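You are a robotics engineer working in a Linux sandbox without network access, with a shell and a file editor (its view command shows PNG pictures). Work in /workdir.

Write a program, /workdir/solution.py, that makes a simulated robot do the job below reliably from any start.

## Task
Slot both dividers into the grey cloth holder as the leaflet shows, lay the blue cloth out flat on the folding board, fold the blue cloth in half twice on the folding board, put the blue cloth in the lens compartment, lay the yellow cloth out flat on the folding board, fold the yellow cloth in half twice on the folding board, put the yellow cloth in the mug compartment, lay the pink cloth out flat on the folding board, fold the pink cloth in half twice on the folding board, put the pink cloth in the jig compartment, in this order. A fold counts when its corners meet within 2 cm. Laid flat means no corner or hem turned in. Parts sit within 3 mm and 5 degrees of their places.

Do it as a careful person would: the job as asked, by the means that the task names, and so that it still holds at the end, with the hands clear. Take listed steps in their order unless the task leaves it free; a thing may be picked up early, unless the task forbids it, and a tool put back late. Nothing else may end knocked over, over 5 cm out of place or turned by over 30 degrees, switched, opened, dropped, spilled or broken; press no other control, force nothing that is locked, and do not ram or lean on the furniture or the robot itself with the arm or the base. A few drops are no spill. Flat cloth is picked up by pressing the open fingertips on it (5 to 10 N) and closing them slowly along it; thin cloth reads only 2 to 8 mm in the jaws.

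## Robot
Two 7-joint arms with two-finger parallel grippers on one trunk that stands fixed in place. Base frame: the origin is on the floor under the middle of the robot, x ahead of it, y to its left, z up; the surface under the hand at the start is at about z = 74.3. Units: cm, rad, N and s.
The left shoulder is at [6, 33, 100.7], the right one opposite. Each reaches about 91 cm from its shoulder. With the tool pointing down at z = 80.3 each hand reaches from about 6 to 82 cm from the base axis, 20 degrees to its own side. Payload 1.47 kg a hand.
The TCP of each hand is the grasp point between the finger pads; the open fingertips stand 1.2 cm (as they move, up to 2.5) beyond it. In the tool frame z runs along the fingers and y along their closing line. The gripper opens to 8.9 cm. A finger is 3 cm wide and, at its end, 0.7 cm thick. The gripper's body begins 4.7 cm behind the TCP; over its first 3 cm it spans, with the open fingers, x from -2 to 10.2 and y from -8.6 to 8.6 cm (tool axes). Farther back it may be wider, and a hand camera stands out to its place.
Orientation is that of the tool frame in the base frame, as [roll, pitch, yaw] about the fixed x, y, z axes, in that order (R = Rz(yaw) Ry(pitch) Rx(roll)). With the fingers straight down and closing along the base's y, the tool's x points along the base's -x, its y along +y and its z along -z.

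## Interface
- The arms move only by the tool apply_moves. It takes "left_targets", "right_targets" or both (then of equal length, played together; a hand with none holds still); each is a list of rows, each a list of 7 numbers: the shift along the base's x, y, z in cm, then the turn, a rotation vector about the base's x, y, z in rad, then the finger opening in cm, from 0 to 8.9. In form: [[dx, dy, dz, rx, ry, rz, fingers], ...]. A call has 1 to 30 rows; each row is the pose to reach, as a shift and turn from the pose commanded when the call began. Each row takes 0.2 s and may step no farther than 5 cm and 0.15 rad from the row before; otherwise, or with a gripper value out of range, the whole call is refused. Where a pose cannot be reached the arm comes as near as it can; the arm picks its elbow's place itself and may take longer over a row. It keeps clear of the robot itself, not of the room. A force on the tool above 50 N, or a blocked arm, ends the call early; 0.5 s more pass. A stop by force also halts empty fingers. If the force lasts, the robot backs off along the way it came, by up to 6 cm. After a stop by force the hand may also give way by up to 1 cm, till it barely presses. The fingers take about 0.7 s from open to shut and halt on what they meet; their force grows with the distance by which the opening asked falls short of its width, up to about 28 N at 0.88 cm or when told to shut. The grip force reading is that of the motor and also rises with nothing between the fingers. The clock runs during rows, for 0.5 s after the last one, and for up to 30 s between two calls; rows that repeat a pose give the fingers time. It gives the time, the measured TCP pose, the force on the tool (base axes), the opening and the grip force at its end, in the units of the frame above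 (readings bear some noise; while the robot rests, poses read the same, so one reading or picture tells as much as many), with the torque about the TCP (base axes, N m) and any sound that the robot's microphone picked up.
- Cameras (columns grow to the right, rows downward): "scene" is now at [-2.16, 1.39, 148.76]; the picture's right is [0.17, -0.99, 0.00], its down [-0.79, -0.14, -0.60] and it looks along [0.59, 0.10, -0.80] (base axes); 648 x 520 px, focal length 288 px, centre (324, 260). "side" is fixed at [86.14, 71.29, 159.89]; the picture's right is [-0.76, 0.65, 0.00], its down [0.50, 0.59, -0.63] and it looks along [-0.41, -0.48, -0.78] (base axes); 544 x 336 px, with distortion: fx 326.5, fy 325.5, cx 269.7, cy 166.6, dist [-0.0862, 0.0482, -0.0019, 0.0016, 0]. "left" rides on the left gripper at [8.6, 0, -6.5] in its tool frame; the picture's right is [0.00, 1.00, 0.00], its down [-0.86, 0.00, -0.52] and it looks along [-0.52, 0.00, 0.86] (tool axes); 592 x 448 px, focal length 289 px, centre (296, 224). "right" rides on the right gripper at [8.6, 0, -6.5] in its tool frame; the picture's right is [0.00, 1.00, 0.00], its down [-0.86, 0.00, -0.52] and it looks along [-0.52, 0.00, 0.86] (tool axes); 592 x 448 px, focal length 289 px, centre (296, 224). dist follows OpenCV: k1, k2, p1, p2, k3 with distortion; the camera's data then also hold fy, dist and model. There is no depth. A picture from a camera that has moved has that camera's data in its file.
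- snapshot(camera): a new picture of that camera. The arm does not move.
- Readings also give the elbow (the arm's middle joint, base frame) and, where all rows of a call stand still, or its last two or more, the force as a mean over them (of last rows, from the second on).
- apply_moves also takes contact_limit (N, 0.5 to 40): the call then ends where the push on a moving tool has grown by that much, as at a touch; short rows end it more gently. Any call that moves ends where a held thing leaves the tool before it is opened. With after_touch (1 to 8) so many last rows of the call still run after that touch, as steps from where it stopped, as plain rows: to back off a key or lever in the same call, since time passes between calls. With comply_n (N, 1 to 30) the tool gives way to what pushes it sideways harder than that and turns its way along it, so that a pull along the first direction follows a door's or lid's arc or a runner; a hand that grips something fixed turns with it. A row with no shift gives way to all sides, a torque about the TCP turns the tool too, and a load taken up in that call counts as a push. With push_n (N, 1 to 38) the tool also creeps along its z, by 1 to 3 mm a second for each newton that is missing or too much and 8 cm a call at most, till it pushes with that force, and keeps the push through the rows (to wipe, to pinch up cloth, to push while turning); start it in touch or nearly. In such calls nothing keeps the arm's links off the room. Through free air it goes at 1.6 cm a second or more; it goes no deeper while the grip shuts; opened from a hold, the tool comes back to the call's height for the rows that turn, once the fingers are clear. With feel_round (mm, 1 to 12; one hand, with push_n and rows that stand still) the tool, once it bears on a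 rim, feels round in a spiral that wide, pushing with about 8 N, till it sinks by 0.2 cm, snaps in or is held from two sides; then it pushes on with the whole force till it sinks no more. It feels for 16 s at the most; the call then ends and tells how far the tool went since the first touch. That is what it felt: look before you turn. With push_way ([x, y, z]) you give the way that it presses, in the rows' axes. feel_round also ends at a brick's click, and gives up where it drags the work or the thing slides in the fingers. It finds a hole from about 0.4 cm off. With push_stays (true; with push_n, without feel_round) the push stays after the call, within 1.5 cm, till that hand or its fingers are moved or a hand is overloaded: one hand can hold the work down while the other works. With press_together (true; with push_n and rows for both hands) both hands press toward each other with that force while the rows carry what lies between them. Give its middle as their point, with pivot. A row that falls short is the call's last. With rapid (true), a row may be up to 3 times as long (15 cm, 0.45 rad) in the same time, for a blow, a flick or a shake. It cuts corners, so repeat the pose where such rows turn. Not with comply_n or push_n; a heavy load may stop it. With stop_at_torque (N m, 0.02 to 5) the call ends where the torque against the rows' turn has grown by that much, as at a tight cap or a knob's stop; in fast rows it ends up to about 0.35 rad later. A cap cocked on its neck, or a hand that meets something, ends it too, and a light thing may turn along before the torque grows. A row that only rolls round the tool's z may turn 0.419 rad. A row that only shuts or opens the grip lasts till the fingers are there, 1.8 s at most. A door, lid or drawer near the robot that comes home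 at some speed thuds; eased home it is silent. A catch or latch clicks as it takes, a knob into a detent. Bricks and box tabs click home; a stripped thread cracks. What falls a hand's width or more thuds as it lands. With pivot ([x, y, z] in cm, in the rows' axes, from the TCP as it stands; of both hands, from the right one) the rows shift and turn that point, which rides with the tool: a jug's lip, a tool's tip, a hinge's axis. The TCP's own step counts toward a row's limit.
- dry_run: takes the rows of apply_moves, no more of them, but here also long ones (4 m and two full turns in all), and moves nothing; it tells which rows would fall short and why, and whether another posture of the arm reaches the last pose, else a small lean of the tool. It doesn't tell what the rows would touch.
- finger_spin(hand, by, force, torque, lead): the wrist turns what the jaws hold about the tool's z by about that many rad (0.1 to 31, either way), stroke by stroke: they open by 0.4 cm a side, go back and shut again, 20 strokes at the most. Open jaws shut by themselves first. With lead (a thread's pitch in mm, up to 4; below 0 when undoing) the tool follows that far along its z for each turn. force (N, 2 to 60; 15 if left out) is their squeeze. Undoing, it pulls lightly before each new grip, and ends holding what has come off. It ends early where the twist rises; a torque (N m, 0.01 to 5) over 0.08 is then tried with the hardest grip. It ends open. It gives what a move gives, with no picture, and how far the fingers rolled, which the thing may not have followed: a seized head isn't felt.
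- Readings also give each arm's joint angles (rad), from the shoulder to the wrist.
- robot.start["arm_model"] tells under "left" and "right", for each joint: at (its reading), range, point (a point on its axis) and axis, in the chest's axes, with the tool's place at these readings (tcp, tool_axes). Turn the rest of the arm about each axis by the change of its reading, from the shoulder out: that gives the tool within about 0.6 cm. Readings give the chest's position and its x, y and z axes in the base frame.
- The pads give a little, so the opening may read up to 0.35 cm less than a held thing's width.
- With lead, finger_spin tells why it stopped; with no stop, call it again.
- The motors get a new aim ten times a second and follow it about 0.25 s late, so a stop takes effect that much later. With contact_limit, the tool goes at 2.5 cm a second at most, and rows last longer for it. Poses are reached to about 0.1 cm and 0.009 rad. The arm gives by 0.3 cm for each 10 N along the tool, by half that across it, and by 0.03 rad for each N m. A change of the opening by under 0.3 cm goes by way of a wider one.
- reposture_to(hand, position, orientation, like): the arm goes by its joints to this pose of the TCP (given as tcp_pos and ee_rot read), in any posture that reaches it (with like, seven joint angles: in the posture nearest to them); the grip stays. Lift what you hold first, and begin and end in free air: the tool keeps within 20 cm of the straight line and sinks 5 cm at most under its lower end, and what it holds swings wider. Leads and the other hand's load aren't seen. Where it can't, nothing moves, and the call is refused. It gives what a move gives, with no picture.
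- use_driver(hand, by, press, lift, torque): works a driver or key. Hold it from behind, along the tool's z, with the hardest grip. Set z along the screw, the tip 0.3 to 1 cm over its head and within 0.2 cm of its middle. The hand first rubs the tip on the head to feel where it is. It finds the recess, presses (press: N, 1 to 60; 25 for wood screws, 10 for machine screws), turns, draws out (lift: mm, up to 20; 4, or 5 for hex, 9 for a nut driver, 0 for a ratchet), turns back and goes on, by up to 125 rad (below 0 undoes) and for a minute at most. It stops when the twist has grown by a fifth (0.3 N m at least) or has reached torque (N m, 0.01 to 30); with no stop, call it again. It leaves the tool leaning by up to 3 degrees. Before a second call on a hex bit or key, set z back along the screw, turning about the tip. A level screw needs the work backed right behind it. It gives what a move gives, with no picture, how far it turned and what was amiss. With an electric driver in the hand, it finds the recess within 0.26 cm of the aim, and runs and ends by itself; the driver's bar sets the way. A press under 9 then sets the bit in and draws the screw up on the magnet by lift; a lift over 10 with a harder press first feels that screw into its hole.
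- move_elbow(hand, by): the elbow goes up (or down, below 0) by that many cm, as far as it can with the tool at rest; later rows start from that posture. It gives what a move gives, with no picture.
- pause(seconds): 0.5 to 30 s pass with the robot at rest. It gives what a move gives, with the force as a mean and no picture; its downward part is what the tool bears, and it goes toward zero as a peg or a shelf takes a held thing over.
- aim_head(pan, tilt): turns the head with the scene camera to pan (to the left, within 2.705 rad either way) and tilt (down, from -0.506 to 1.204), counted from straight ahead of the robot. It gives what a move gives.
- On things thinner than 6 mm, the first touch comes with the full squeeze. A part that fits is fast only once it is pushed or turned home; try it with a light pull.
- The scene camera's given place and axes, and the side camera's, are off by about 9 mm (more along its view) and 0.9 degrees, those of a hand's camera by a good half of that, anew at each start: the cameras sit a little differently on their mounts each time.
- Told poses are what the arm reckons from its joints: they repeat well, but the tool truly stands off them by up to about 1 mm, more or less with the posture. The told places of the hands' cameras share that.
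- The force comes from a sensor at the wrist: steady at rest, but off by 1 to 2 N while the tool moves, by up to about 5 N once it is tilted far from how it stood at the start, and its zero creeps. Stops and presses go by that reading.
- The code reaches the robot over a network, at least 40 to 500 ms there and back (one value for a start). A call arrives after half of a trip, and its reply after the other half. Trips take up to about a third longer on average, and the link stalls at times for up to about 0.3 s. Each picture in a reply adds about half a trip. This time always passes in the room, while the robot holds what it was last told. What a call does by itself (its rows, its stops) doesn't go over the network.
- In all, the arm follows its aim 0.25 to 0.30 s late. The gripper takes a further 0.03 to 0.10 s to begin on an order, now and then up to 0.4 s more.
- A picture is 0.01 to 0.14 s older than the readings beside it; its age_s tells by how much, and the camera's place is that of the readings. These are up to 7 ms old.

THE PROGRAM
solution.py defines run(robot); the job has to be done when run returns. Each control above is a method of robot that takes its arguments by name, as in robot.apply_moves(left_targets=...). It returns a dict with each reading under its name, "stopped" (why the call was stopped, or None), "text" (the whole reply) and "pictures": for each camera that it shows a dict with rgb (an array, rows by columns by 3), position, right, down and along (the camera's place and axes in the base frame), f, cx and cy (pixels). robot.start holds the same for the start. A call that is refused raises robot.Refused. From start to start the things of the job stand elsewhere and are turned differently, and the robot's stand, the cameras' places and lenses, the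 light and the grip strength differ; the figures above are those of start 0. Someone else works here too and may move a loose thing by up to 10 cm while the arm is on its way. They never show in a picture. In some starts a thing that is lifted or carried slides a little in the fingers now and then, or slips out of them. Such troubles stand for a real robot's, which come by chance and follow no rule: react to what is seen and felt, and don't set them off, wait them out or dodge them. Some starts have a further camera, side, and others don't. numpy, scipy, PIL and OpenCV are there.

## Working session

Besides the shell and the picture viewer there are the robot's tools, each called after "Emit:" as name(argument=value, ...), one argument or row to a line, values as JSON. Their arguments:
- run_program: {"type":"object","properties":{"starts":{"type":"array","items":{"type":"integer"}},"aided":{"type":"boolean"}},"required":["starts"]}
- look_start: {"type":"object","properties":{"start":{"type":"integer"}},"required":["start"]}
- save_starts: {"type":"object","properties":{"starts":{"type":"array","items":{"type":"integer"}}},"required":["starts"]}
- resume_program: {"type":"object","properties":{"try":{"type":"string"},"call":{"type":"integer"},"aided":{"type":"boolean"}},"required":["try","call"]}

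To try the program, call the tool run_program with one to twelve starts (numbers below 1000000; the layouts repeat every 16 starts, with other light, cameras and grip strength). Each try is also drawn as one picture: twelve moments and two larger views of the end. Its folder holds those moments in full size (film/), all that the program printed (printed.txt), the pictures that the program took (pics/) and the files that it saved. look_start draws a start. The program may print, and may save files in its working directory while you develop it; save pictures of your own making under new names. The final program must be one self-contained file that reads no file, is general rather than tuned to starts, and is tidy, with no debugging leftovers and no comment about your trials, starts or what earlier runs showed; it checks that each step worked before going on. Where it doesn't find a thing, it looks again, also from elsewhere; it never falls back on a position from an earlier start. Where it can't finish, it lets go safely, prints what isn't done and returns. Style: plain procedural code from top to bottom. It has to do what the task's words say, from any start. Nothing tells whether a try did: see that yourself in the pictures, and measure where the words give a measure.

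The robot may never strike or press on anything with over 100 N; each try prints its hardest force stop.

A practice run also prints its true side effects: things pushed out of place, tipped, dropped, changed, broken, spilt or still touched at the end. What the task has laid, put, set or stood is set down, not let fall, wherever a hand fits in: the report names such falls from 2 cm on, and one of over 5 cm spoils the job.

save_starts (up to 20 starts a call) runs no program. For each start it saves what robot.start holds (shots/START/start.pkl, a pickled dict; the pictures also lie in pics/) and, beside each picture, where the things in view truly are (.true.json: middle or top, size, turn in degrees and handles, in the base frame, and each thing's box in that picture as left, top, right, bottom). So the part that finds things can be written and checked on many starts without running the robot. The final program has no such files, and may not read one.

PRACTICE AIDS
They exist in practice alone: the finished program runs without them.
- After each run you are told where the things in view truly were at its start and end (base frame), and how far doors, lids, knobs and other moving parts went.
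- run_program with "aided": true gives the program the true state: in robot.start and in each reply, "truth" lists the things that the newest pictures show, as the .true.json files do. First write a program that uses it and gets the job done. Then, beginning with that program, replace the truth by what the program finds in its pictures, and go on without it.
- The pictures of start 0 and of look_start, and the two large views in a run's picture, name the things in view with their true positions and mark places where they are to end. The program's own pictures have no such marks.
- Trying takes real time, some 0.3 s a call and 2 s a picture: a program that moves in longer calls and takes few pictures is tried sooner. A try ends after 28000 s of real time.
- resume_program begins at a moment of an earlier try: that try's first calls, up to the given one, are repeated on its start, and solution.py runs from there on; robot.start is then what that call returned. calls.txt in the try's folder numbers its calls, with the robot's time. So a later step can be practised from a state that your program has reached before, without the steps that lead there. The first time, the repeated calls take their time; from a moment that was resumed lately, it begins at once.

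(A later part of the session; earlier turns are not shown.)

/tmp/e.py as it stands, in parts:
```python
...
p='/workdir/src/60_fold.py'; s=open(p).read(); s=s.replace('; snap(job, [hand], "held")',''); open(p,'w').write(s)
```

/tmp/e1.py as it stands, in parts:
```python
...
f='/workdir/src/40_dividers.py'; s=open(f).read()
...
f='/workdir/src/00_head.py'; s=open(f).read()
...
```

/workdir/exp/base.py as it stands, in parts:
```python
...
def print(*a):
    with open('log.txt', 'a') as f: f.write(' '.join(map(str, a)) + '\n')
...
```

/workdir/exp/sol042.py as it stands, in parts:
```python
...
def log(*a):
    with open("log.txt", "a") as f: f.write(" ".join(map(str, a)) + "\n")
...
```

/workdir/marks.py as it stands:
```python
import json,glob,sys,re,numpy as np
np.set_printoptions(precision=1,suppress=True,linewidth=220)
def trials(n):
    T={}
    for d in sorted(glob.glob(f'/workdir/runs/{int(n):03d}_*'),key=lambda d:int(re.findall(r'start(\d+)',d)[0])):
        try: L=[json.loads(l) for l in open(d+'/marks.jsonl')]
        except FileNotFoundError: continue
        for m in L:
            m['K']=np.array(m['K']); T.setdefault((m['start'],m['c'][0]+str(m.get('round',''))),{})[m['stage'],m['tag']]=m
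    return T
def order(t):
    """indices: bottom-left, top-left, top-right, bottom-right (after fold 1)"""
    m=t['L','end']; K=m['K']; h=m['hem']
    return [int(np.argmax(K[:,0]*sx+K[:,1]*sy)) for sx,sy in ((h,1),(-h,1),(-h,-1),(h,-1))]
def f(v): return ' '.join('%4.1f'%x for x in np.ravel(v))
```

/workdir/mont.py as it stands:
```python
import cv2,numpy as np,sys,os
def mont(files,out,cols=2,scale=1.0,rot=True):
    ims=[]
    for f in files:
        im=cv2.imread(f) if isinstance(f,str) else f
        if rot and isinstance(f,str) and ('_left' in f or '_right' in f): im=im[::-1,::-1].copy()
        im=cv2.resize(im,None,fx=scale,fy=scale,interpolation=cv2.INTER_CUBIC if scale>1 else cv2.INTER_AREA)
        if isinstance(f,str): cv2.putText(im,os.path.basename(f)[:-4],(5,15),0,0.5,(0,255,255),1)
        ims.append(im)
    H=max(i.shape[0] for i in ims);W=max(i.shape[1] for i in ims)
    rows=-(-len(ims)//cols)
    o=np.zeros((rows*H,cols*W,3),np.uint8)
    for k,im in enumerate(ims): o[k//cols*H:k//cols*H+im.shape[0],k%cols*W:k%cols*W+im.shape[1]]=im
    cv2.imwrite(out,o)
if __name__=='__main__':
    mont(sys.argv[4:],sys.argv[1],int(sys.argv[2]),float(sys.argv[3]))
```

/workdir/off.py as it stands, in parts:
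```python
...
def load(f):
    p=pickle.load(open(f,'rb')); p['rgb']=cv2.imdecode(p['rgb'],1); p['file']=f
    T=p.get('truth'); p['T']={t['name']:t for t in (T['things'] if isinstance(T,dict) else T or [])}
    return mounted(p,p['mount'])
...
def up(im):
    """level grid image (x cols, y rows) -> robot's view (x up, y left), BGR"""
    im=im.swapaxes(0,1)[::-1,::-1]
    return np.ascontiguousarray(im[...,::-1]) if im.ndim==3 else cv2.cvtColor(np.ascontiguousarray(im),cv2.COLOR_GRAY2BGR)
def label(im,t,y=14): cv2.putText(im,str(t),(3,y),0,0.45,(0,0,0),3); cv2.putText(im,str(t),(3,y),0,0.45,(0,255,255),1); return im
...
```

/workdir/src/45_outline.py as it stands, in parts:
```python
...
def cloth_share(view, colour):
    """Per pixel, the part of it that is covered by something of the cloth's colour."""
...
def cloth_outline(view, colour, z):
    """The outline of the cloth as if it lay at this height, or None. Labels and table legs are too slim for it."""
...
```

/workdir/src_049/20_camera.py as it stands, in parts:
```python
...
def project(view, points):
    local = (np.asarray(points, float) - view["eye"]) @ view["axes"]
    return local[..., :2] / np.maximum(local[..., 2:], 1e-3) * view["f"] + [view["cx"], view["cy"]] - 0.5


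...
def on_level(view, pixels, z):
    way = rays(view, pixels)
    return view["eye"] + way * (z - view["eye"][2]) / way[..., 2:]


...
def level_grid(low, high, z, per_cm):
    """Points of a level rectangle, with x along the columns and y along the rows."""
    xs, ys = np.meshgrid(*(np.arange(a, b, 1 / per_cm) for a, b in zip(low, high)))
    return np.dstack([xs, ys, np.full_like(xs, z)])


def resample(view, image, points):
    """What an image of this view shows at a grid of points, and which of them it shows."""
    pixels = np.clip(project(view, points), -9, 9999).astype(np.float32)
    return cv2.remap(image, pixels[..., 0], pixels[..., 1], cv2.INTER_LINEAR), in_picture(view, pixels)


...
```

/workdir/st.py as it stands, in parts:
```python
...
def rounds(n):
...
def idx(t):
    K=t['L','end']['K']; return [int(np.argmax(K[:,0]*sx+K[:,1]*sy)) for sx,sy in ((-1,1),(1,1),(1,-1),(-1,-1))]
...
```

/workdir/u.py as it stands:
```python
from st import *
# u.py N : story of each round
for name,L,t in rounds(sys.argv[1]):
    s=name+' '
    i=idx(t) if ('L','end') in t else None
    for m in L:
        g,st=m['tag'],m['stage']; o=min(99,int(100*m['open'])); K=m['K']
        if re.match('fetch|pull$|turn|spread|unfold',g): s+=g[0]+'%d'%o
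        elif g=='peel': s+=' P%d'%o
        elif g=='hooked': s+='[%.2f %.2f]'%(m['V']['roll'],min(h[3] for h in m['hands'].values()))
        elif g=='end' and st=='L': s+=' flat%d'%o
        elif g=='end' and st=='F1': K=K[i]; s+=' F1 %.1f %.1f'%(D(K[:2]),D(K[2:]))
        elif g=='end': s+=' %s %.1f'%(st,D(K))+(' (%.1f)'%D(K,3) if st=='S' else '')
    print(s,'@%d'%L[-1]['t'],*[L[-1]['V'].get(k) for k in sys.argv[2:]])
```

View /workdir/view/a.png

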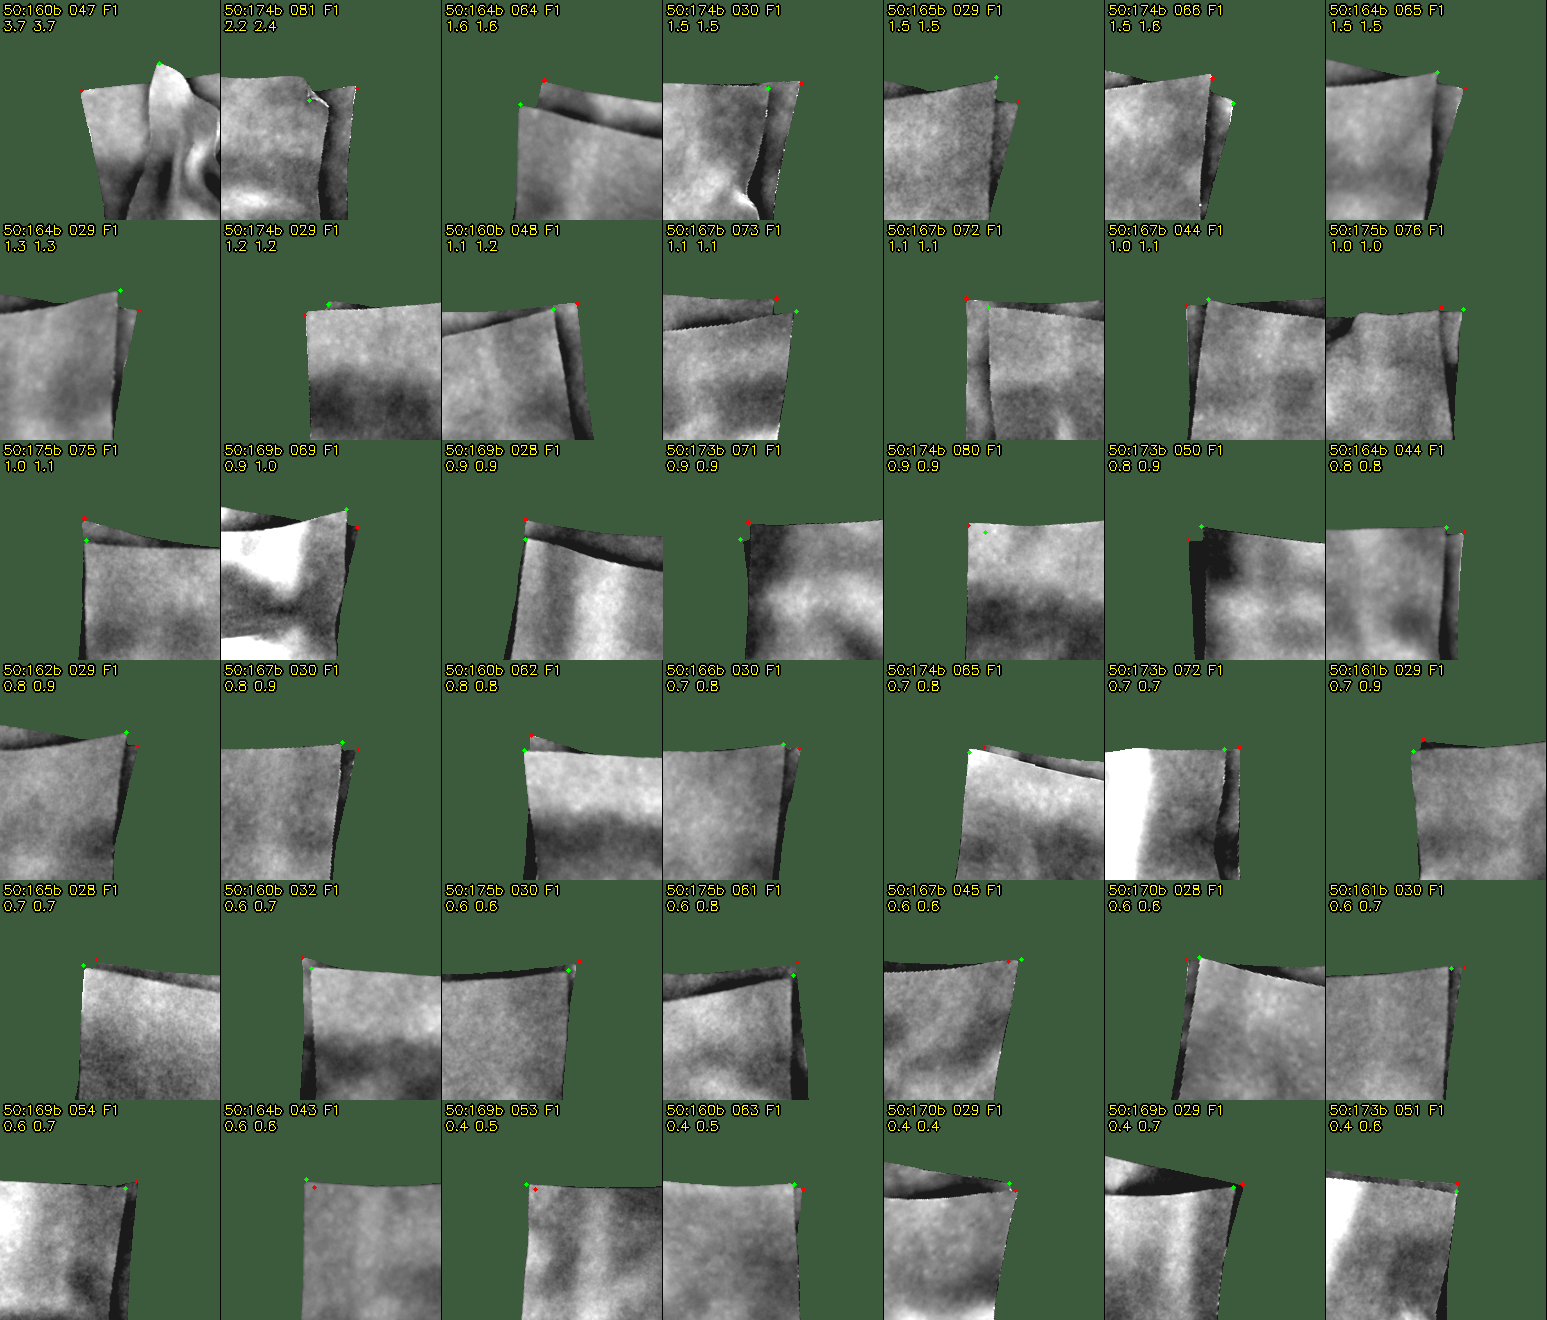

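```bash
cd /workdir && cat d10.py d9.py | head -70; python3 d10.py 50; cat d11.py; python3 d11.py 50
```

```text
from st import *
R=[]
for n in sys.argv[1].split(','):
  for name,L,t in rounds(n):
    if ('F2','end') not in t or ('F2','held') not in t or ('L','end') not in t: continue
    i=idx(t); K=lambda tag:t['F2',tag]['K'][i]; H=lambda tag:np.array(t['F2',tag]['hands']['left'])
    V=t['F2','ready']['V']; fig=np.array(V['fig']); k1=t['F1','end']['K'][i]
    far=max(K('ready')[0,0],K('ready')[1,0]); e=K('end')
    print(n,name,'d2',V.get('d2'),V['misses'],'o %.2f'%H('pinched')[3],'c-far %.1f'%(fig[2,0]-far),'len %.1f'%(fig[2,0]-fig[1,0]),
      'tip2far %.1f'%(far-H('pinched')[0]),'held %.1f'%(H('held')[0]-far),'sum %.1f'%(26-(far-H('pinched')[0])+H('held')[0]-far),
      'slid',f((K('held')-K('ready'))[0,:2]),f((K('end')-K('ready'))[0,:2]),'K3 held',f(K('held')[3]-K('held')[0]),'out',f(K('out')[3]-K('out')[0]),'end',f(e[3]-e[0]),'K2-K3',f((e[2]-e[3])[:2]),'K1-K0',f((e[1]-e[0])[:2]))
import json,sys,glob,numpy as np,collections
def rounds(runs):
    for n in runs:
        for f in sorted(glob.glob(f'runs/{n:03d}_start*/marks.jsonl')):
            R=collections.OrderedDict()
            for m in map(json.loads,open(f)):
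                m['K']=np.array(m['K']); R.setdefault((m['c'],m['round']),[]).append(m)
            for (c,r),M in R.items(): yield f"{n}:{M[0]['start']}{c[0]}{r}",M
def get(M,st,tag,last=True):
    L=[m for m in M if m['stage']==st and m['tag'].startswith(tag)]
    return (L[-1] if last else L[0]) if L else None
if __name__=='__main__':
  rows=[]
  for name,M in rounds([int(a) for a in sys.argv[1].split(',')]):
    L,p,h,e=get(M,'L','end'),get(M,'F1','pinched'),get(M,'F1','held'),get(M,'F1','end')
    if not(L and p and h and e): continue
    K=L['K']; far=np.argsort(-K[:,0])[:2]; near=np.argsort(-K[:,0])[2:]
    tl,tr=sorted(far,key=lambda i:-K[i,1]); bl,br=sorted(near,key=lambda i:-K[i,1])
    hem=np.linalg.norm(K[tl,:2]-K[tr,:2]); low=np.linalg.norm(K[bl,:2]-K[br,:2])
    fl=K[tl,1]-p['hands']['left'][1]; fr=p['hands']['right'][1]-K[tr,1]
    E=e['K']; el=E[tl,1]-h['hands']['left'][1]; er=h['hands']['right'][1]-E[tr,1]
    bl_=E[bl,1]-h['hands']['left'][1]; br_=h['hands']['right'][1]-E[br,1]
    acts=[m['tag'][0] for m in M if m['stage']=='L' and m['tag'][:4] in('fetc','turn','spre')]
    f2=get(M,'F2','end'); s=get(M,'S','end')
    D=lambda m: 0 if not m else max(np.linalg.norm(a[:2]-b[:2]) for a in m['K'] for b in m['K'])
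    rows.append((hem,f"{name:10} {''.join(acts)[-3:]:3} hem {hem:.1f} low {low:.1f} bite {fl:.1f} {fr:.1f} -> top {el:.1f} {er:.1f} bot {bl_:.1f} {br_:.1f} | dy {E[tl,1]-E[bl,1]:5.1f} {E[tr,1]-E[br,1]:5.1f} dx {E[tl,0]-E[bl,0]:5.1f} {E[tr,0]-E[br,0]:5.1f} D {D(f2):.1f} {D(s):.1f}"))
  for r in sorted(rows): print(r[1])
50 160b2 d2 None 1 o 0.28 c-far -0.1 len 25.3 tip2far 22.7 held -3.1 sum 0.3 slid  0.0  0.1  0.1  0.0 K3 held -2.6  0.9  4.0 out -0.2  0.8  1.8 end -0.2  0.6  1.6 K2-K3  0.6 -0.3 K1-K0  0.1  0.8
50 161b0 d2 None 0 o 0.27 c-far 0.0 len 26.1 tip2far 23.1 held -3.2 sum -0.3 slid  0.0  0.0  0.0  0.0 K3 held -1.0  0.4  3.7 out  0.9  0.3  1.2 end  0.9  0.2  1.0 K2-K3  0.4  0.4 K1-K0  0.6  0.4
50 162b0 d2 None 0 o 0.30 c-far -0.2 len 25.3 tip2far 23.0 held -2.7 sum 0.3 slid  0.0  0.0  0.1  0.0 K3 held -2.5  0.4  3.6 out -0.7  0.5  1.6 end -0.6  0.2  1.4 K2-K3  1.7  0.0 K1-K0  0.1  0.1
50 164b1 d2 None 0 o 0.27 c-far -0.2 len 25.8 tip2far 23.1 held -3.2 sum -0.2 slid -0.8 -0.5 -0.8 -0.5 K3 held -2.5  1.2  2.5 out  0.3  1.1  2.9 end  1.7  0.9  1.5 K2-K3  0.4 -0.2 K1-K0  0.4 -0.4
50 164b2 d2 None 0 o 0.32 c-far -0.3 len 25.9 tip2far 23.6 held -3.2 sum -0.9 slid -0.5  0.0 -0.7  0.0 K3 held -3.5  1.1  4.0 out  0.3  0.3  2.5 end  1.2  0.3  1.1 K2-K3  1.1 -0.2 K1-K0  0.1  0.7
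50 165b0 d2 None 0 o 0.29 c-far -0.0 len 26.2 tip2far 23.6 held -3.1 sum -0.7 slid  0.0 -0.3  0.8 -0.6 K3 held -1.7  1.1  3.6 out  0.1  1.5  1.5 end  0.1  1.4  1.4 K2-K3  0.9 -0.7 K1-K0  0.3  0.1
50 166b0 d2 None 0 o 0.33 c-far -0.2 len 26.1 tip2far 23.1 held -3.5 sum -0.6 slid -0.4 -0.1 -0.5 -0.1 K3 held -3.2  0.4  4.5 out  0.0 -0.4  1.4 end  0.2 -0.5  1.0 K2-K3  1.3  0.7 K1-K0 -0.2 -0.5
50 167b1 d2 None 0 o 0.29 c-far -0.3 len 26.1 tip2far 23.4 held -3.5 sum -0.9 slid  0.0 -0.1 -0.1 -0.1 K3 held -3.4  0.0  3.6 out -1.1  0.0  1.3 end -0.9 -0.1  1.0 K2-K3  1.7  0.2 K1-K0 -0.9 -0.3
50 167b2 d2 None 0 o 0.29 c-far -0.2 len 26.4 tip2far 23.9 held -3.4 sum -1.3 slid -0.3  0.0 -0.3 -0.1 K3 held -3.1  0.4  3.7 out -1.5  0.2  1.4 end -1.4  0.3  1.3 K2-K3  2.1  0.7 K1-K0 -1.2  0.4
50 169b0 d2 None 0 o 0.28 c-far -0.1 len 25.3 tip2far 23.1 held -2.7 sum 0.2 slid -0.3  0.0 -0.3  0.0 K3 held -1.0  0.2  3.1 out  0.0 -0.1  0.5 end  0.0 -0.2  0.5 K2-K3  1.0  0.4 K1-K0 -0.3  0.6
50 169b2 d2 None 0 o 0.33 c-far -0.1 len 25.2 tip2far 22.8 held -2.7 sum 0.5 slid -0.5  0.1 -0.4  0.1 K3 held -3.6  1.3  3.7 out -0.4  0.6  1.0 end -0.5  0.6  0.7 K2-K3  2.2 -1.3 K1-K0 -0.6 -0.6
50 170b0 d2 None 0 o 0.29 c-far -0.3 len 25.7 tip2far 23.4 held -3.1 sum -0.4 slid -0.6  0.0 -0.5  0.0 K3 held -0.8  0.5  2.8 out  0.0  0.2  0.2 end -0.1  0.1  0.2 K2-K3  1.8  0.3 K1-K0 -1.0 -0.3
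50 173b2 d2 None 0 o 0.31 c-far -0.4 len 25.3 tip2far 23.2 held -2.9 sum -0.1 slid -0.6 -0.2 -0.6 -0.2 K3 held -5.5  0.0  1.4 out  0.4 -0.5  2.9 end  1.3 -0.8  1.3 K2-K3  0.6  0.5 K1-K0 -0.3 -0.9
50 174b0 d2 None 0 o 0.32 c-far 0.1 len 26.8 tip2far 23.4 held -3.5 sum -0.9 slid -0.2 -0.1 -0.1 -0.2 K3 held -2.6  0.3  4.2 out  0.9 -0.2  1.6 end  1.0 -0.2  1.1 K2-K3  0.3  0.5 K1-K0  0.9  0.5
50 175b0 d2 None 0 o 0.28 c-far -0.0 len 25.8 tip2far 22.9 held -3.1 sum 0.0 slid -0.2  0.0 -0.1 -0.1 K3 held -0.8  0.1  3.5 out  0.5 -0.1  0.5 end  0.5 -0.1  0.5 K2-K3  0.3  0.6 K1-K0 -0.2  0.0
50 175b2 d2 None 0 o 0.28 c-far -0.1 len 25.0 tip2far 23.0 held -2.4 sum 0.7 slid  0.1  0.0  0.1 -0.1 K3 held -1.9  1.1  3.5 out -0.2  0.3  1.6 end -0.1  0.2  0.9 K2-K3  0.8  0.3 K1-K0 -0.2  1.1
from st import *
for n in sys.argv[1].split(','):
  for name,L,t in rounds(n):
    if ('F1','end') not in t or ('L','end') not in t: continue
    i=idx(t); K=t['L','end']['K'][i]; e=t['F1','end']['K'][i]; V=t['F1','end']['V']; d=lambda K,a,b:np.linalg.norm((K[a]-K[b])[:2])
    sl,sr=np.array(V['seen_left']),np.array(V['seen_right'])
    print(n,name,'far %.1f near %.1f sides %.1f %.1f'%(d(K,1,2),d(K,0,3),d(K,0,1),d(K,2,3)),'seen %.1f mid %4.1f'%(np.linalg.norm(sl-sr),(sl+sr)[1]/2),'top %.1f bottom %.1f'%(d(e,1,2),d(e,0,3)),'y',f(e[:,1]),'F1 %s |%s'%(f((e[1]-e[0])[:2]),f((e[2]-e[3])[:2])),'z',f(e[:,2]), 'D %.1f'%D(t['F2','end']['K']) if ('F2','end') in t else '')
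50 160b0 far 25.3 near 25.1 sides 25.4 24.5 seen 25.1 mid  0.4 top 25.5 bottom 25.9 y 12.7 12.2 -13.2 -13.2 F1 -0.5 -0.4 | 0.1  0.0 z  0.3  0.6  0.6  0.1 
50 160b1 far 25.2 near 25.1 sides 25.5 26.0 seen 24.8 mid  0.7 top 21.1 bottom 25.8 y 13.7 10.2 -10.9 -12.1 F1  1.2 -3.5 |-0.3  1.1 z  0.2  0.8  0.5  0.1 
50 160b2 far 25.3 near 24.2 sides 26.0 25.6 seen 24.2 mid  0.7 top 25.3 bottom 25.5 y 13.6 13.8 -11.4 -11.8 F1 -0.7  0.3 | 0.2  0.4 z  0.2  0.4  0.3  0.1 D 0.8
50 161b0 far 25.5 near 25.2 sides 25.0 25.5 seen 25.5 mid  0.2 top 25.7 bottom 25.8 y 13.5 14.0 -11.7 -12.3 F1 -0.5  0.5 | 0.0  0.6 z  0.1  0.6  0.5  0.1 D 1.4
50 162b0 far 25.4 near 24.7 sides 25.7 25.4 seen 24.0 mid  0.3 top 25.1 bottom 25.7 y 13.3 13.3 -11.8 -12.3 F1 -0.2  0.0 | 0.6  0.5 z  0.1  0.3  0.6  0.1 D 1.7
50 164b0 far 25.3 near 25.2 sides 25.6 26.2 seen 24.9 mid  0.1 top 25.1 bottom 25.9 y 11.9 12.1 -13.0 -13.9 F1  0.0  0.2 | 0.9  0.9 z  0.1  0.2  0.2  0.1 
50 164b1 far 25.3 near 25.0 sides 26.1 25.9 seen 24.7 mid -0.1 top 25.3 bottom 25.7 y 12.3 12.7 -12.6 -13.4 F1  0.4  0.4 | 0.2  0.8 z  0.1  0.2  0.1  0.1 D 2.2
50 164b2 far 25.1 near 25.3 sides 26.0 25.5 seen 24.5 mid -0.3 top 25.1 bottom 25.5 y 11.6 12.7 -12.3 -13.6 F1 -1.1  1.1 | 0.7  1.3 z  0.1  0.3  0.3  0.1 D 2.3
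50 165b0 far 25.5 near 25.1 sides 25.8 25.7 seen 25.0 mid -0.2 top 25.4 bottom 25.9 y 12.6 13.2 -12.1 -13.1 F1 -0.3  0.6 | 1.1  1.0 z  0.1  0.4  0.2  0.1 D 1.4
50 166b0 far 25.3 near 25.2 sides 24.1 25.6 seen 25.2 mid -0.8 top 25.7 bottom 26.1 y 12.4 12.7 -13.0 -13.7 F1  0.0  0.3 | 0.2  0.7 z  0.1  0.5  0.4  0.1 D 1.8
50 167b0 far 25.2 near 25.6 sides 25.3 25.3 seen 25.4 mid -0.8 top 25.7 bottom 26.1 y 12.0 12.3 -13.4 -14.1 F1  0.1  0.3 | 0.3  0.7 z  0.1  0.3  0.5  0.1 
50 167b1 far 25.6 near 25.4 sides 25.6 25.9 seen 24.9 mid  0.8 top 25.5 bottom 25.9 y 13.3 12.3 -13.2 -12.6 F1  0.3 -1.0 | 0.1 -0.6 z  0.1  0.3  0.2  0.1 D 1.7
50 167b2 far 25.5 near 24.9 sides 25.4 24.9 seen 24.4 mid  1.3 top 25.6 bottom 25.7 y 13.7 12.7 -12.9 -12.0 F1 -0.4 -1.0 |-0.6 -0.9 z  0.1  0.3  0.2  0.1 D 2.2
50 169b0 far 25.3 near 25.0 sides 25.9 25.5 seen 25.2 mid  0.1 top 25.3 bottom 25.8 y 12.7 12.7 -12.4 -12.8 F1 -0.9  0.0 |-0.1  0.4 z  0.1  0.3  0.7  0.1 D 1.4
50 169b1 far 25.2 near 24.4 sides 25.7 24.7 seen 25.0 mid -1.5 top 25.6 bottom 25.7 y 11.4 11.8 -13.8 -14.3 F1  0.2  0.4 |-0.3  0.5 z  0.3  0.5  0.5  0.1 
50 169b2 far 25.0 near 25.4 sides 25.4 25.8 seen 24.9 mid -1.1 top 25.0 bottom 25.6 y 11.7 11.7 -13.3 -13.8 F1  0.2  0.0 | 0.8  0.5 z  0.1  0.3  0.5  0.1 D 2.6
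50 170b0 far 25.2 near 24.8 sides 25.3 25.5 seen 24.5 mid  0.3 top 25.3 bottom 25.6 y 13.2 12.6 -12.6 -12.3 F1  0.1 -0.6 |-0.3 -0.3 z  0.1  0.3  0.6  0.6 D 2.8
50 173b0 far 25.7 near 24.4 sides 25.1 24.8 seen 25.4 mid -1.8 top 25.6 bottom 26.1 y 11.2 10.6 -14.8 -14.8 F1  0.6 -0.6 |-0.4  0.0 z  0.0  0.1  0.5  0.0 
50 173b2 far 24.7 near 25.4 sides 25.2 25.7 seen 25.2 mid -0.2 top 24.7 bottom 25.8 y 11.3 10.9 -13.8 -14.5 F1  0.8 -0.4 |-0.1  0.7 z  0.0  0.0  0.2  0.0 D 2.3
50 174b0 far 25.5 near 25.4 sides 25.1 24.8 seen 24.9 mid -1.1 top 25.7 bottom 26.1 y 12.2 13.3 -12.4 -13.9 F1 -0.5  1.1 |-0.2  1.5 z  0.5  0.5  0.4  0.1 D 1.3
50 174b1 far 25.3 near 25.2 sides 25.3 25.4 seen 24.9 mid -0.7 top 24.9 bottom 25.4 y 11.2 11.9 -12.9 -13.9 F1 -0.2  0.7 | 1.1  1.0 z  0.2  0.6  0.1  0.7 
50 174b2 far 25.1 near 25.0 sides 26.1 25.5 seen 24.8 mid -0.8 top 24.5 bottom 25.8 y 11.9 12.7 -11.8 -13.9 F1  0.3  0.8 |-0.5  2.1 z  0.3  0.3  1.1  0.1 
50 175b0 far 25.2 near 25.7 sides 25.3 25.7 seen 25.5 mid  0.2 top 25.6 bottom 26.2 y 13.6 13.4 -12.2 -12.7 F1 -0.1 -0.1 |-0.4  0.5 z  0.1  0.4  0.3  0.2 D 1.1
50 175b1 far 25.3 near 24.7 sides 25.6 25.2 seen 25.0 mid  0.8 top 25.3 bottom 25.6 y 13.8 13.7 -11.6 -11.8 F1 -0.3 -0.1 |-0.6  0.2 z  0.4  0.8  0.6  0.1 
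50 175b2 far 25.2 near 24.8 sides 25.9 25.6 seen 24.7 mid  1.2 top 24.2 bottom 25.3 y 13.9 13.8 -10.3 -11.3 F1 -1.0 -0.1 | 0.1  1.0 z  0.1  0.6  0.4  0.5 D 1.1
```

```bash
cd /workdir && python3 - <<'E'
from st import *
for n in (48,50):
  for name,L,t in rounds(n):
    if ('F2','end') not in t or ('F2','held') not in t or ('L','end') not in t: continue
    i=idx(t); K=lambda tag:t['F2',tag]['K'][i]; H=lambda tag:np.array(t['F2',tag]['hands']['left'])
    print(name,'L%2d'%(L[0]['start']%16),'ready',f(K('ready')[3]),'pinched',f((K('pinched')-K('ready'))[0,:2]),'held',f((K('held')-K('ready'))[0,:2]),'out',f((K('out')-K('ready'))[0,:2]),'end',f((K('end')-K('ready'))[0,:2]),'H',f(H('pinched')[:3]),'K3',f(K('pinched')[3]))
E
```

```text
128p0 L 0 ready -20.7 -11.2 -1.5 pinched  0.0  0.0 held  0.0  0.0 out  0.0  0.0 end  0.0  0.0 H -18.0 -6.0  0.6 K3 -20.9 -10.6  0.7
130b0 L 2 ready -20.0  1.6  0.0 pinched  0.0  0.0 held  0.1  0.0 out  0.1  0.0 end  0.0  0.0 H -18.2  7.4  0.9 K3 -19.9  2.2  0.4
130y0 L 2 ready -19.8  1.9  1.1 pinched -0.8  0.1 held -0.8  0.0 out -0.8  0.0 end -0.9  0.0 H -17.8  7.5  0.9 K3 -19.9  3.7  2.1
130p0 L 2 ready -20.7  1.8 -2.0 pinched -0.2  0.0 held -0.2  0.0 out -0.1  0.0 end -0.1  0.1 H -18.1  7.6  0.9 K3 -20.0  2.6  0.6
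131b0 L 3 ready -20.3 -11.9 -0.6 pinched  0.0  0.0 held  0.0  0.0 out  0.0  0.0 end  0.0  0.0 H -17.6 -6.0  0.6 K3 -20.0 -11.5  1.4
131p0 L 3 ready -20.7 -12.0 -1.5 pinched -0.1  0.0 held -0.1  0.0 out  0.0  0.0 end  0.0  0.0 H -17.5 -6.2  0.6 K3 -20.8 -11.5  1.4
132b0 L 4 ready -20.8  1.8 -2.1 pinched  0.0  0.0 held  0.0  0.0 out  0.0  0.0 end  0.0 -0.1 H -18.0  7.2  0.6 K3 -21.1  2.4  1.6
132y0 L 4 ready -20.9  1.3 -1.2 pinched  0.0  0.0 held  0.0  0.0 out  0.0  0.0 end  0.0 -0.1 H -18.1  7.2  0.6 K3 -20.6  1.5  1.9
132p1 L 4 ready -20.4  2.0 -0.7 pinched  0.0  0.0 held  0.1  0.0 out  0.1  0.0 end  0.1 -0.1 H -18.1  7.5  0.6 K3 -20.4  2.3  1.3
133b0 L 5 ready -20.6 -1.8 -2.5 pinched  0.0 -0.1 held  0.0  0.0 out  0.0  0.0 end  0.0 -0.1 H -17.7  3.9  0.6 K3 -21.1 -0.7  0.7
135b0 L 7 ready -21.1  2.2 -2.1 pinched  0.0  0.0 held  0.0  0.0 out  0.0  0.0 end  0.0 -0.1 H -18.0  7.3  0.6 K3 -20.5  2.4  2.2
135p0 L 7 ready -20.9  1.1 -1.4 pinched -0.2  0.0 held -0.2  0.0 out -0.1 -0.1 end -0.1 -0.1 H -18.1  7.1  0.6 K3 -21.1  1.6  1.7
136b0 L 8 ready -21.1 -1.8 -1.4 pinched  0.0  0.0 held  0.0  0.0 out  0.0  0.0 end  0.0 -0.1 H -17.4  3.8  0.7 K3 -21.1 -0.7  1.1
136y0 L 8 ready -21.2 -2.2 -1.4 pinched  0.0  0.0 held  0.0  0.0 out  0.0 -0.1 end  0.0 -0.1 H -18.1  3.7  0.6 K3 -21.0 -1.7  1.5
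136p0 L 8 ready -20.7 -2.2 -0.9 pinched -0.3  0.0 held -0.3 -0.1 out -0.2 -0.1 end -0.1 -0.1 H -18.4  3.7  0.7 K3 -20.6 -2.0  1.8
137b0 L 9 ready -20.6 -2.0 -1.6 pinched -0.1  0.0 held -0.1  0.0 out -0.1  0.0 end  0.0 -0.1 H -17.8  3.7  0.7 K3 -20.6 -1.3  1.5
137y0 L 9 ready -20.8 -1.7 -1.9 pinched  0.0  0.0 held  0.0  0.0 out  0.0  0.0 end  0.0 -0.1 H -17.9  3.8  0.7 K3 -21.2 -1.0  1.0
137p0 L 9 ready -20.8 -2.2 -1.2 pinched  0.0  0.0 held  0.0  0.0 out  0.0  0.0 end  0.1  0.0 H -18.1  3.8  0.6 K3 -20.8 -1.9  1.7
142y0 L14 ready -21.1 -6.3 -0.7 pinched -0.2  0.0 held -0.1  0.0 out -0.1  0.0 end -0.1  0.0 H -18.1 -1.0  0.7 K3 -19.9 -6.2  2.5
142p1 L14 ready -20.2 -6.3 -0.6 pinched -0.2 -0.1 held -0.1 -0.1 out -0.1 -0.1 end -0.1 -0.1 H -18.1 -1.1  0.6 K3 -20.1 -6.0  1.7
160b2 L 0 ready -20.1 -12.2 -0.9 pinched  0.0  0.0 held  0.0  0.1 out  0.1  0.1 end  0.1  0.0 H -17.6 -6.5  0.7 K3 -20.5 -10.9  0.6
161b0 L 1 ready -20.9  1.3 -1.2 pinched -0.1  0.0 held  0.0  0.0 out  0.0  0.0 end  0.0  0.0 H -18.0  7.0  0.6 K3 -21.1  1.9  1.3
162b0 L 2 ready -20.0  1.7 -1.4 pinched  0.0  0.0 held  0.0  0.0 out  0.0  0.0 end  0.1  0.0 H -18.1  7.2  0.9 K3 -20.4  2.6 -0.1
164b1 L 4 ready -20.7  1.8 -1.5 pinched -0.9 -0.5 held -0.8 -0.5 out -0.8 -0.5 end -0.8 -0.5 H -18.2  7.1  0.7 K3 -19.5  2.2  0.8
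164b2 L 4 ready -20.6  1.6 -1.3 pinched -0.5  0.0 held -0.5  0.0 out -0.5  0.0 end -0.7  0.0 H -18.2  7.3  0.7 K3 -21.3  2.6  0.2
165b0 L 5 ready -20.6 -1.5 -1.0 pinched -0.1 -0.1 held  0.0 -0.3 out  0.8 -0.6 end  0.8 -0.6 H -18.2  3.9  0.6 K3 -20.9 -1.1  1.0
166b0 L 6 ready -20.7 -1.6 -1.8 pinched -0.5  0.0 held -0.4 -0.1 out -0.4 -0.1 end -0.5 -0.1 H -18.3  4.0  0.6 K3 -21.8 -0.8  0.9
167b1 L 7 ready -20.2  1.5 -0.9 pinched -0.1 -0.1 held  0.0 -0.1 out  0.0 -0.1 end -0.1 -0.1 H -18.2  7.3  0.7 K3 -20.7  2.1  0.8
167b2 L 7 ready -19.9  1.4 -0.5 pinched -0.3  0.0 held -0.3  0.0 out -0.3  0.0 end -0.3 -0.1 H -18.2  7.1  0.7 K3 -20.3  2.2  0.3
169b0 L 9 ready -20.7 -1.8 -1.2 pinched -0.3  0.0 held -0.3  0.0 out -0.3  0.0 end -0.3  0.0 H -18.2  3.7  0.6 K3 -20.9 -1.5  1.2
169b2 L 9 ready -20.6 -1.1 -0.5 pinched -0.5  0.1 held -0.5  0.1 out -0.5  0.1 end -0.4  0.1 H -17.8  3.8  0.6 K3 -19.9 -0.3  0.2
170b0 L10 ready -20.5 -1.9 -0.3 pinched -0.6  0.0 held -0.6  0.0 out -0.6  0.0 end -0.5  0.0 H -18.2  3.7  0.6 K3 -20.2 -1.7  1.6
173b2 L13 ready -20.6  1.7 -0.9 pinched -0.6 -0.1 held -0.6 -0.2 out -0.6 -0.2 end -0.6 -0.2 H -18.1  7.6  1.2 K3 -20.4  4.3 -0.7
174b0 L14 ready -21.3 -6.5 -1.2 pinched -0.3 -0.1 held -0.2 -0.1 out -0.2 -0.1 end -0.1 -0.2 H -18.0 -0.9  0.6 K3 -21.3 -6.0  1.3
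175b0 L15 ready -21.1 -2.1 -1.0 pinched -0.2  0.0 held -0.2  0.0 out -0.2  0.0 end -0.1 -0.1 H -18.0  3.8  0.7 K3 -20.8 -1.9  1.8
175b2 L15 ready -20.6 -1.9 -0.3 pinched  0.0  0.0 held  0.1  0.0 out  0.0  0.0 end  0.1 -0.1 H -18.3  3.7  0.6 K3 -20.4 -0.8  0.1
```

```bash
cd /workdir && python3 u.py 50 undo; python3 u.py 48; cat lk.py
```

```text
160b0 f47s57t65s69 flat98 F1 0.6 0.1 P53[0.07 0.23] @429 0
160b1 s77 flat99 F1 3.7 1.1 P53[0.07 0.21] @644 0
160b2 s71 flat99 F1 0.8 0.4 F2 0.8 S 1.0 (1.9)u28 P21[0.10 0.69] @1021 1
160b3 t28s31t56s61t94s93s84 @1425 1
161b0 f53t87s96 flat99 F1 0.7 0.6 F2 1.4 P27[0.10 0.24] @415 1
161b1 t24p25t31s33s32t31s33 P33[0.10 0.15]t28s31t73s74s94t93s93t92s93s95t96s97 @1436 1
162b0 f44s72 flat99 F1 0.2 0.8 F2 1.7 S 3.0 (3.3)u27 P22[0.10 0.41] P32[0.10 0.85] @489 2
162b1 s33s25t21s23s40t44s46s40t55s55s78t92s94s96 @1397 2
164b0 f50s85 flat99 F1 0.2 1.3 P53[0.10 0.23] @306 3
164b1 s81 flat99 F1 0.6 0.8 F2 2.2 P26[0.10 0.84] P49[0.10 0.21] @622 3
164b2 t75s76 flat99 F1 1.6 1.5 F2 2.3 S 2.4 (2.4)u28 P28[0.10 0.23] @1023 0
164b3 t38s39s40t42s42 P43[0.10 0.44] @1386 0
165b0 f44s79 flat99 F1 0.7 1.5 F2 1.4 P27[0.10 0.89] @402 0
165b1 t36s37s28s33s49t55s52t87s92s97t98s97s97t99s98 @1462 0
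166b0 f50t76s82 flat99 F1 0.3 0.7 F2 1.8 S 1.8 (2.0)u27 P23[0.10 0.48] @528 1
166b1 t18t18p18p19s23t40s42t43t45s46s45t47t46s46 P49[0.10 0.24]s25 @1453 1
167b0 f44t90s91 flat98 F1 0.3 0.8 P50[0.07 0.23] @383 2
167b1 s73 flat99 F1 1.0 0.6 F2 1.7 P26[0.10 0.32] P51[0.10 0.84] @730 2
167b2 t62s62s96t97s98 flat99 F1 1.1 1.1 F2 2.2 S 2.8 (2.8)u26 P26[0.10 0.52] P27 @1401 3
169b0 f47s83 flat99 F1 0.9 0.4 F2 1.4 P28[0.10 0.85] P47[0.07 0.25] @408 3
169b1 s72t76t80s81 flat98 F1 0.4 0.6 P52[0.07 0.25] @765 3
169b2 s77 flat98 F1 0.2 0.9 F2 2.6 P27[0.10 0.25] @1043 0
169b3 t37s38s40t43s45t47s46 @1462 0
170b0 f52s68 flat99 F1 0.6 0.4 F2 2.8 P28[0.10 0.26] @360 0
170b1 t40s39s39t38t40s38 P38[0.10 0.83]s24s26t30s32s53t44s45s49 P39[0.10 0.29]s35t33 @1398 0
173b0 f52s75t73s72t97s97t46s48t94s95t97 flat98 F1 0.8 0.4 P52[0.07 0.25] @745 1
173b1 s73 flat99 @922 1
173b2  flat99 F1 0.9 0.7 F2 2.3 S 2.2 (2.2)u27 P25[0.10 0.68] P43[0.10 0.84] @1297 2
173b3 t28s28 @1399 2
174b0 f46t81s83 flat99 F1 1.2 1.5 F2 1.3 P27[0.10 0.36] P51[0.10 0.24] @398 2
174b1 t70s70t51s52t59s59s77t75s77 flat99 F1 0.7 1.5 P52[0.10 0.64] @1008 2
174b2 s76 flat99 F1 0.9 2.2 P53[0.04 0.24] @1218 3
174b3 s77s99t99 @1383 3
175b0 f49t93s94 flat99 F1 0.1 0.6 F2 1.1 S 1.2 (1.3)u27 P28[0.10 0.28] P36[0.10 0.72] @588 3
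175b1 t43s46t79s89s96 flat97 F1 0.3 0.6 P53[0.10 0.20] @1097 3
175b2 s86 flat99 F1 1.0 1.0 F2 1.1 P27[0.10 0.28] @1397 0
128b0 f47s63s57s51s57s59 @634
128y0 f32s64t64s65t91s92s96t98 @1091
128p0 f53 flat99 F1 0.7 1.6 F2 1.2 S 1.3 (1.4) @1398
130b0 f44s76 flat99 F1 1.2 1.1 F2 2.2 S 2.2 (2.2) @481
130y0 f32s70t99 flat98 F1 1.4 1.4 F2 5.3 @751
130p0 f99t89s88 flat99 F1 0.5 0.5 F2 0.7 S 2.7 (2.9) @1117
131b0 f50t94s96s99t99 flat99 F1 1.3 1.8 F2 3.4 S 4.0 (4.0) @662
131y0 f33f41s60t77s77t74s79s98 @1087
131p0 f54t91s91 flat99 F1 0.3 0.5 F2 0.9 S 1.4 (1.6) @1479
132b0 f50s95 flat99 F1 0.7 1.4 F2 1.3 S 1.6 (1.6) @515
132y0 f31f34s74 flat99 F1 0.1 0.8 F2 1.2 S 1.3 (1.3) @888
132p0 f99t90s89 flat99 @1113
132p1  flat99 F1 1.0 0.3 F2 1.5 S 1.7 (2.0) @1397
133b0 f44s78 flat99 F1 0.5 0.8 F2 1.6 S 1.7 (1.8) @631
133y0 f30s53t51t64s64s50t54t56 @1040
133p0 f33t75s82t57s59t77s75 flat98 @1561
135b0 f44t92s91 flat99 F1 0.9 1.6 F2 1.2 S 1.3 (1.7) @570
135y0 f33s56s72t69s71s97t99 @983
135p0 f49t93t86t89p87t99s99 flat99 F1 0.5 0.8 F2 1.3 @1555
136b0 f47t96 flat98 F1 0.4 0.7 F2 0.8 S 0.7 (1.0) @589
136y0 f31s64s84 flat99 F1 0.4 1.0 F2 0.4 S 1.4 (1.4) @1026
136p0 f50t88s91 flat99 F1 0.8 0.7 F2 1.1 S 1.2 (1.2) @1414
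137b0 f47s84 flat99 F1 0.4 0.5 F2 1.7 S 1.9 (2.0) @510
137y0 f32s64 flat99 F1 0.2 0.9 F2 0.9 S 0.7 (1.2) @834
137p0 f52t89s88 flat99 F1 0.4 0.4 F2 0.8 S 0.7 (0.9) @1193
142b0 f46t78s79s98t95s94 flat99 @616
142y0 f33t56s55 flat98 F1 0.8 1.4 F2 0.8 S 1.1 (1.2) @1016
142p0 f99t92s93 flat99 @1229
142p1  flat99 F1 1.3 0.6 F2 1.3 S 0.6 (0.8) @1469
from shape import *
import json
# lk.py run start+colour:first:count,... cols px
ims=[]; n=int(sys.argv[3]); k=float(sys.argv[4])
for a in sys.argv[2].split(','):
    s,c,first,cnt=re.match(r'(\d+)(\D):(-?\d+):(\d+)',a).groups(); c={'b':'blue','y':'yellow','p':'pink'}[c]
    d=f'/workdir/runs/{int(sys.argv[1]):03d}_start{s}'
    M=[m for m in map(json.loads,open(d+'/marks.jsonl')) if m['c']==c and re.match('fetch|pull$|turn|spread|unfold|end|peel',m['tag'])][int(first):][:int(cnt)]
    ims+=[draw(load(f"{d}/p{m['pic']:03d}.pkl"),c,k,18,text=f"{s}{c[0]}{m['round']} {m['pic']} {m['stage']} {m['tag']}") for m in M]
mont(ims,'/workdir/view/a.png',n,1); print(len(ims))
```

```bash
cd /workdir && cat > lc.py <<'E'
from off import *
import json
# lc.py run:start+colour:first:count,... cols px  -> contrast views of the looks
def ctile(p,c,k,text,half=17):
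    o=cloth_outline(p,c,74.5); mid=(o.min(0)+o.max(0))/2
    pts=level_grid(mid-half,mid+half,74.5,k); im=resample(p,p['rgb'].astype(np.float32),pts)[0]; mask=resample(p,cloth_share(p,c),pts)[0]>0.5
    g=im.mean(axis=2); med=np.median(g[mask])
    im=np.clip(np.where(mask[...,None],np.clip((g/med-1)*2+1,0.15,2)[...,None]*np.array([140,140,140]),[60,90,60]),0,255).astype(np.uint8)
    for q in p['T'].get(c+' cloth',{}).get('own_corners',[]):
        u=(on_level(p,project(p,q),74.5)[:2]-mid+half)*k; cv2.circle(im,tuple(int(x) for x in u.round()),2,(255,0,0),-1)
    return label(up(im),text)
if __name__=='__main__':
  ims=[]; n=int(sys.argv[2]); k=float(sys.argv[3])
  for a in sys.argv[1].split(','):
    r,s,c,first,cnt=re.match(r'(\d+):(\d+)(\D):(-?\d+):(\d+)',a).groups(); c={'b':'blue','y':'yellow','p':'pink'}[c]
    d=f'/workdir/runs/{int(r):03d}_start{s}'
    M=[m for m in map(json.loads,open(d+'/marks.jsonl')) if m['c']==c and re.match('fetch|pull$|turn|spread|unfold|end|peel|flap|over',m['tag'])][int(first):][:int(cnt)]
    ims+=[ctile(load(f"{d}/p{m['pic']:03d}.pkl"),c,k,f"{s}{c[0]}{m['round']} {m['pic']} {m['tag']}") for m in M]
  mont(ims,'/workdir/view/a.png',n,1); print(len(ims))
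E
python3 lc.py 50:161b:-10:10,50:165b:-10:10,48:128b:1:5,48:128y:1:7,48:131y:2:6,48:133y:1:7 9 5.0
```

```text
45
```

View /workdir/view/a.png

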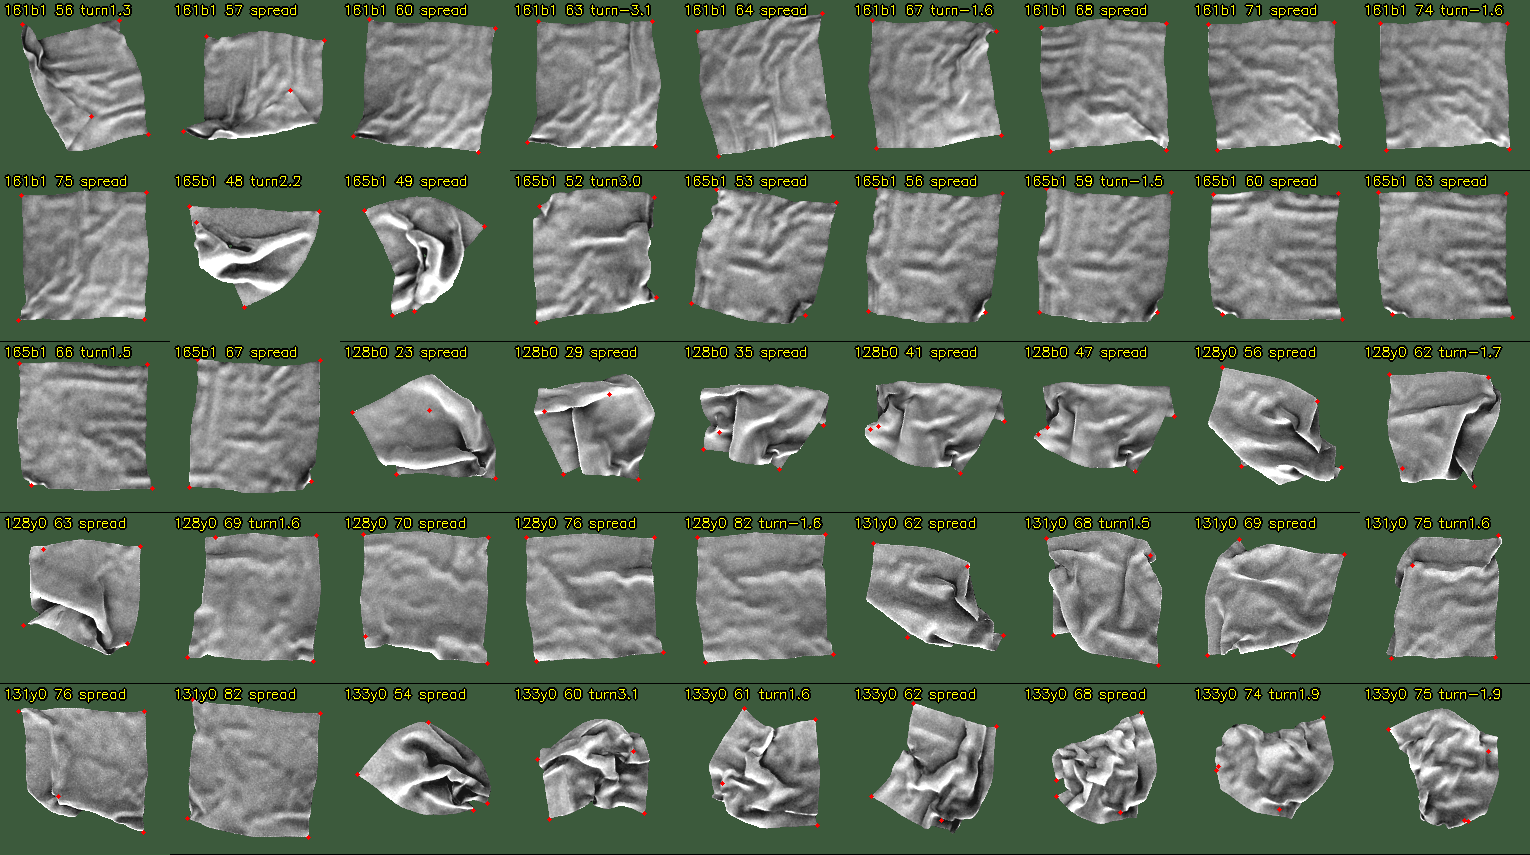

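```bash
cd /workdir && cat > gl.py <<'E'
import glob,re,sys
# grip losses in two-hand carries
for n in sys.argv[1].split(','):
  tot=0
  for d in sorted(glob.glob(f'runs/{int(n):03d}_*')):
    L=[l for l in open(d+'/log.txt') if re.search(r'\[(spread|fold_once)>(draw_out|shake)|steer_hem',l)]
    groups=[];last=-9
    for l in L:
        k=int(l.split()[0][1:])
        if k>last+8: groups.append([])
        groups[-1].append(l); last=k
    for G in groups:
        tot+=1
        rows=[]
        for l in G:
            o=[float(x) for x in re.findall(r' o=([\d.-]+)',l)]; P=[eval(x) for x in re.findall(r'\| . (\[.*?\])',l)]; F=[eval(x) for x in re.findall(r'F=(\[.*?\])',l)]
            rows.append((o,((P[0][0]-P[1][0])**2+(P[0][1]-P[1][1])**2)**.5,F[1][1]-F[0][1],'!!' in l and l.split('!!')[1][:60].strip()))
        if min(min(r[0]) for r in rows)<0.03 or len(sys.argv)>2:
            print(d[5:],G[0].split()[:2],' '.join('%.2f/%.2f a%.1f T%.1f%s |'%(*r[0],r[1],r[2],' '+r[3] if r[3] else '') for r in rows[:6]))
  print(n,tot)
E
python3 gl.py 48,50
```

```text
048_start133 ['#504', '[spread>draw_out]'] 0.00/0.24 a16.1 T0.1 | 0.00/0.24 a16.1 T0.3 | 0.00/0.24 a16.2 T0.0 | 0.00/0.24 a16.2 T0.0 | 0.00/0.24 a16.2 T0.6 | 0.00/0.24 a14.5 T0.2 |
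48 70
050_start170 ['#560', '[spread>draw_out]'] 0.00/0.00 a14.0 T-0.8 stopped in row 11 (right hand): the held thing left the too | 0.00/0.00 a13.7 T-0.5 | 0.00/0.00 a13.7 T-0.6 | 0.00/0.00 a13.6 T-0.7 | 0.00/0.00 a13.7 T-0.9 | 0.00/0.00 a13.7 T-0.9 |
050_start170 ['#619', '[spread>draw_out]'] 0.26/0.00 a12.7 T-2.3 stopped in row 12 (right hand): the held thing left the too | 0.26/0.00 a14.8 T1.7 | 0.26/0.00 a14.7 T0.3 | 0.19/0.00 a14.7 T-1.6 | 0.19/0.00 a14.5 T-1.0 | 0.19/0.00 a14.6 T-1.7 |
050_start173 ['#160', '[spread>draw_out]'] 0.00/0.25 a15.2 T0.9 stopped in row 6 (left hand): the held thing left the tool; | 0.00/0.25 a15.2 T-0.4 | 0.00/0.25 a15.2 T-0.5 | 0.00/0.25 a14.9 T0.0 | 0.00/0.25 a14.9 T-0.1 | 0.00/0.25 a14.9 T0.2 |
050_start174 ['#226', '[spread>draw_out]'] 0.24/0.00 a16.6 T-4.4 stopped in row 4 (right hand): the held thing left the tool | 0.24/0.00 a15.1 T-0.2 | 0.24/0.00 a15.2 T-0.3 | 0.24/0.00 a15.7 T-0.8 | 0.24/0.00 a15.6 T-0.7 | 0.24/0.00 a15.7 T-0.3 |
50 121
```

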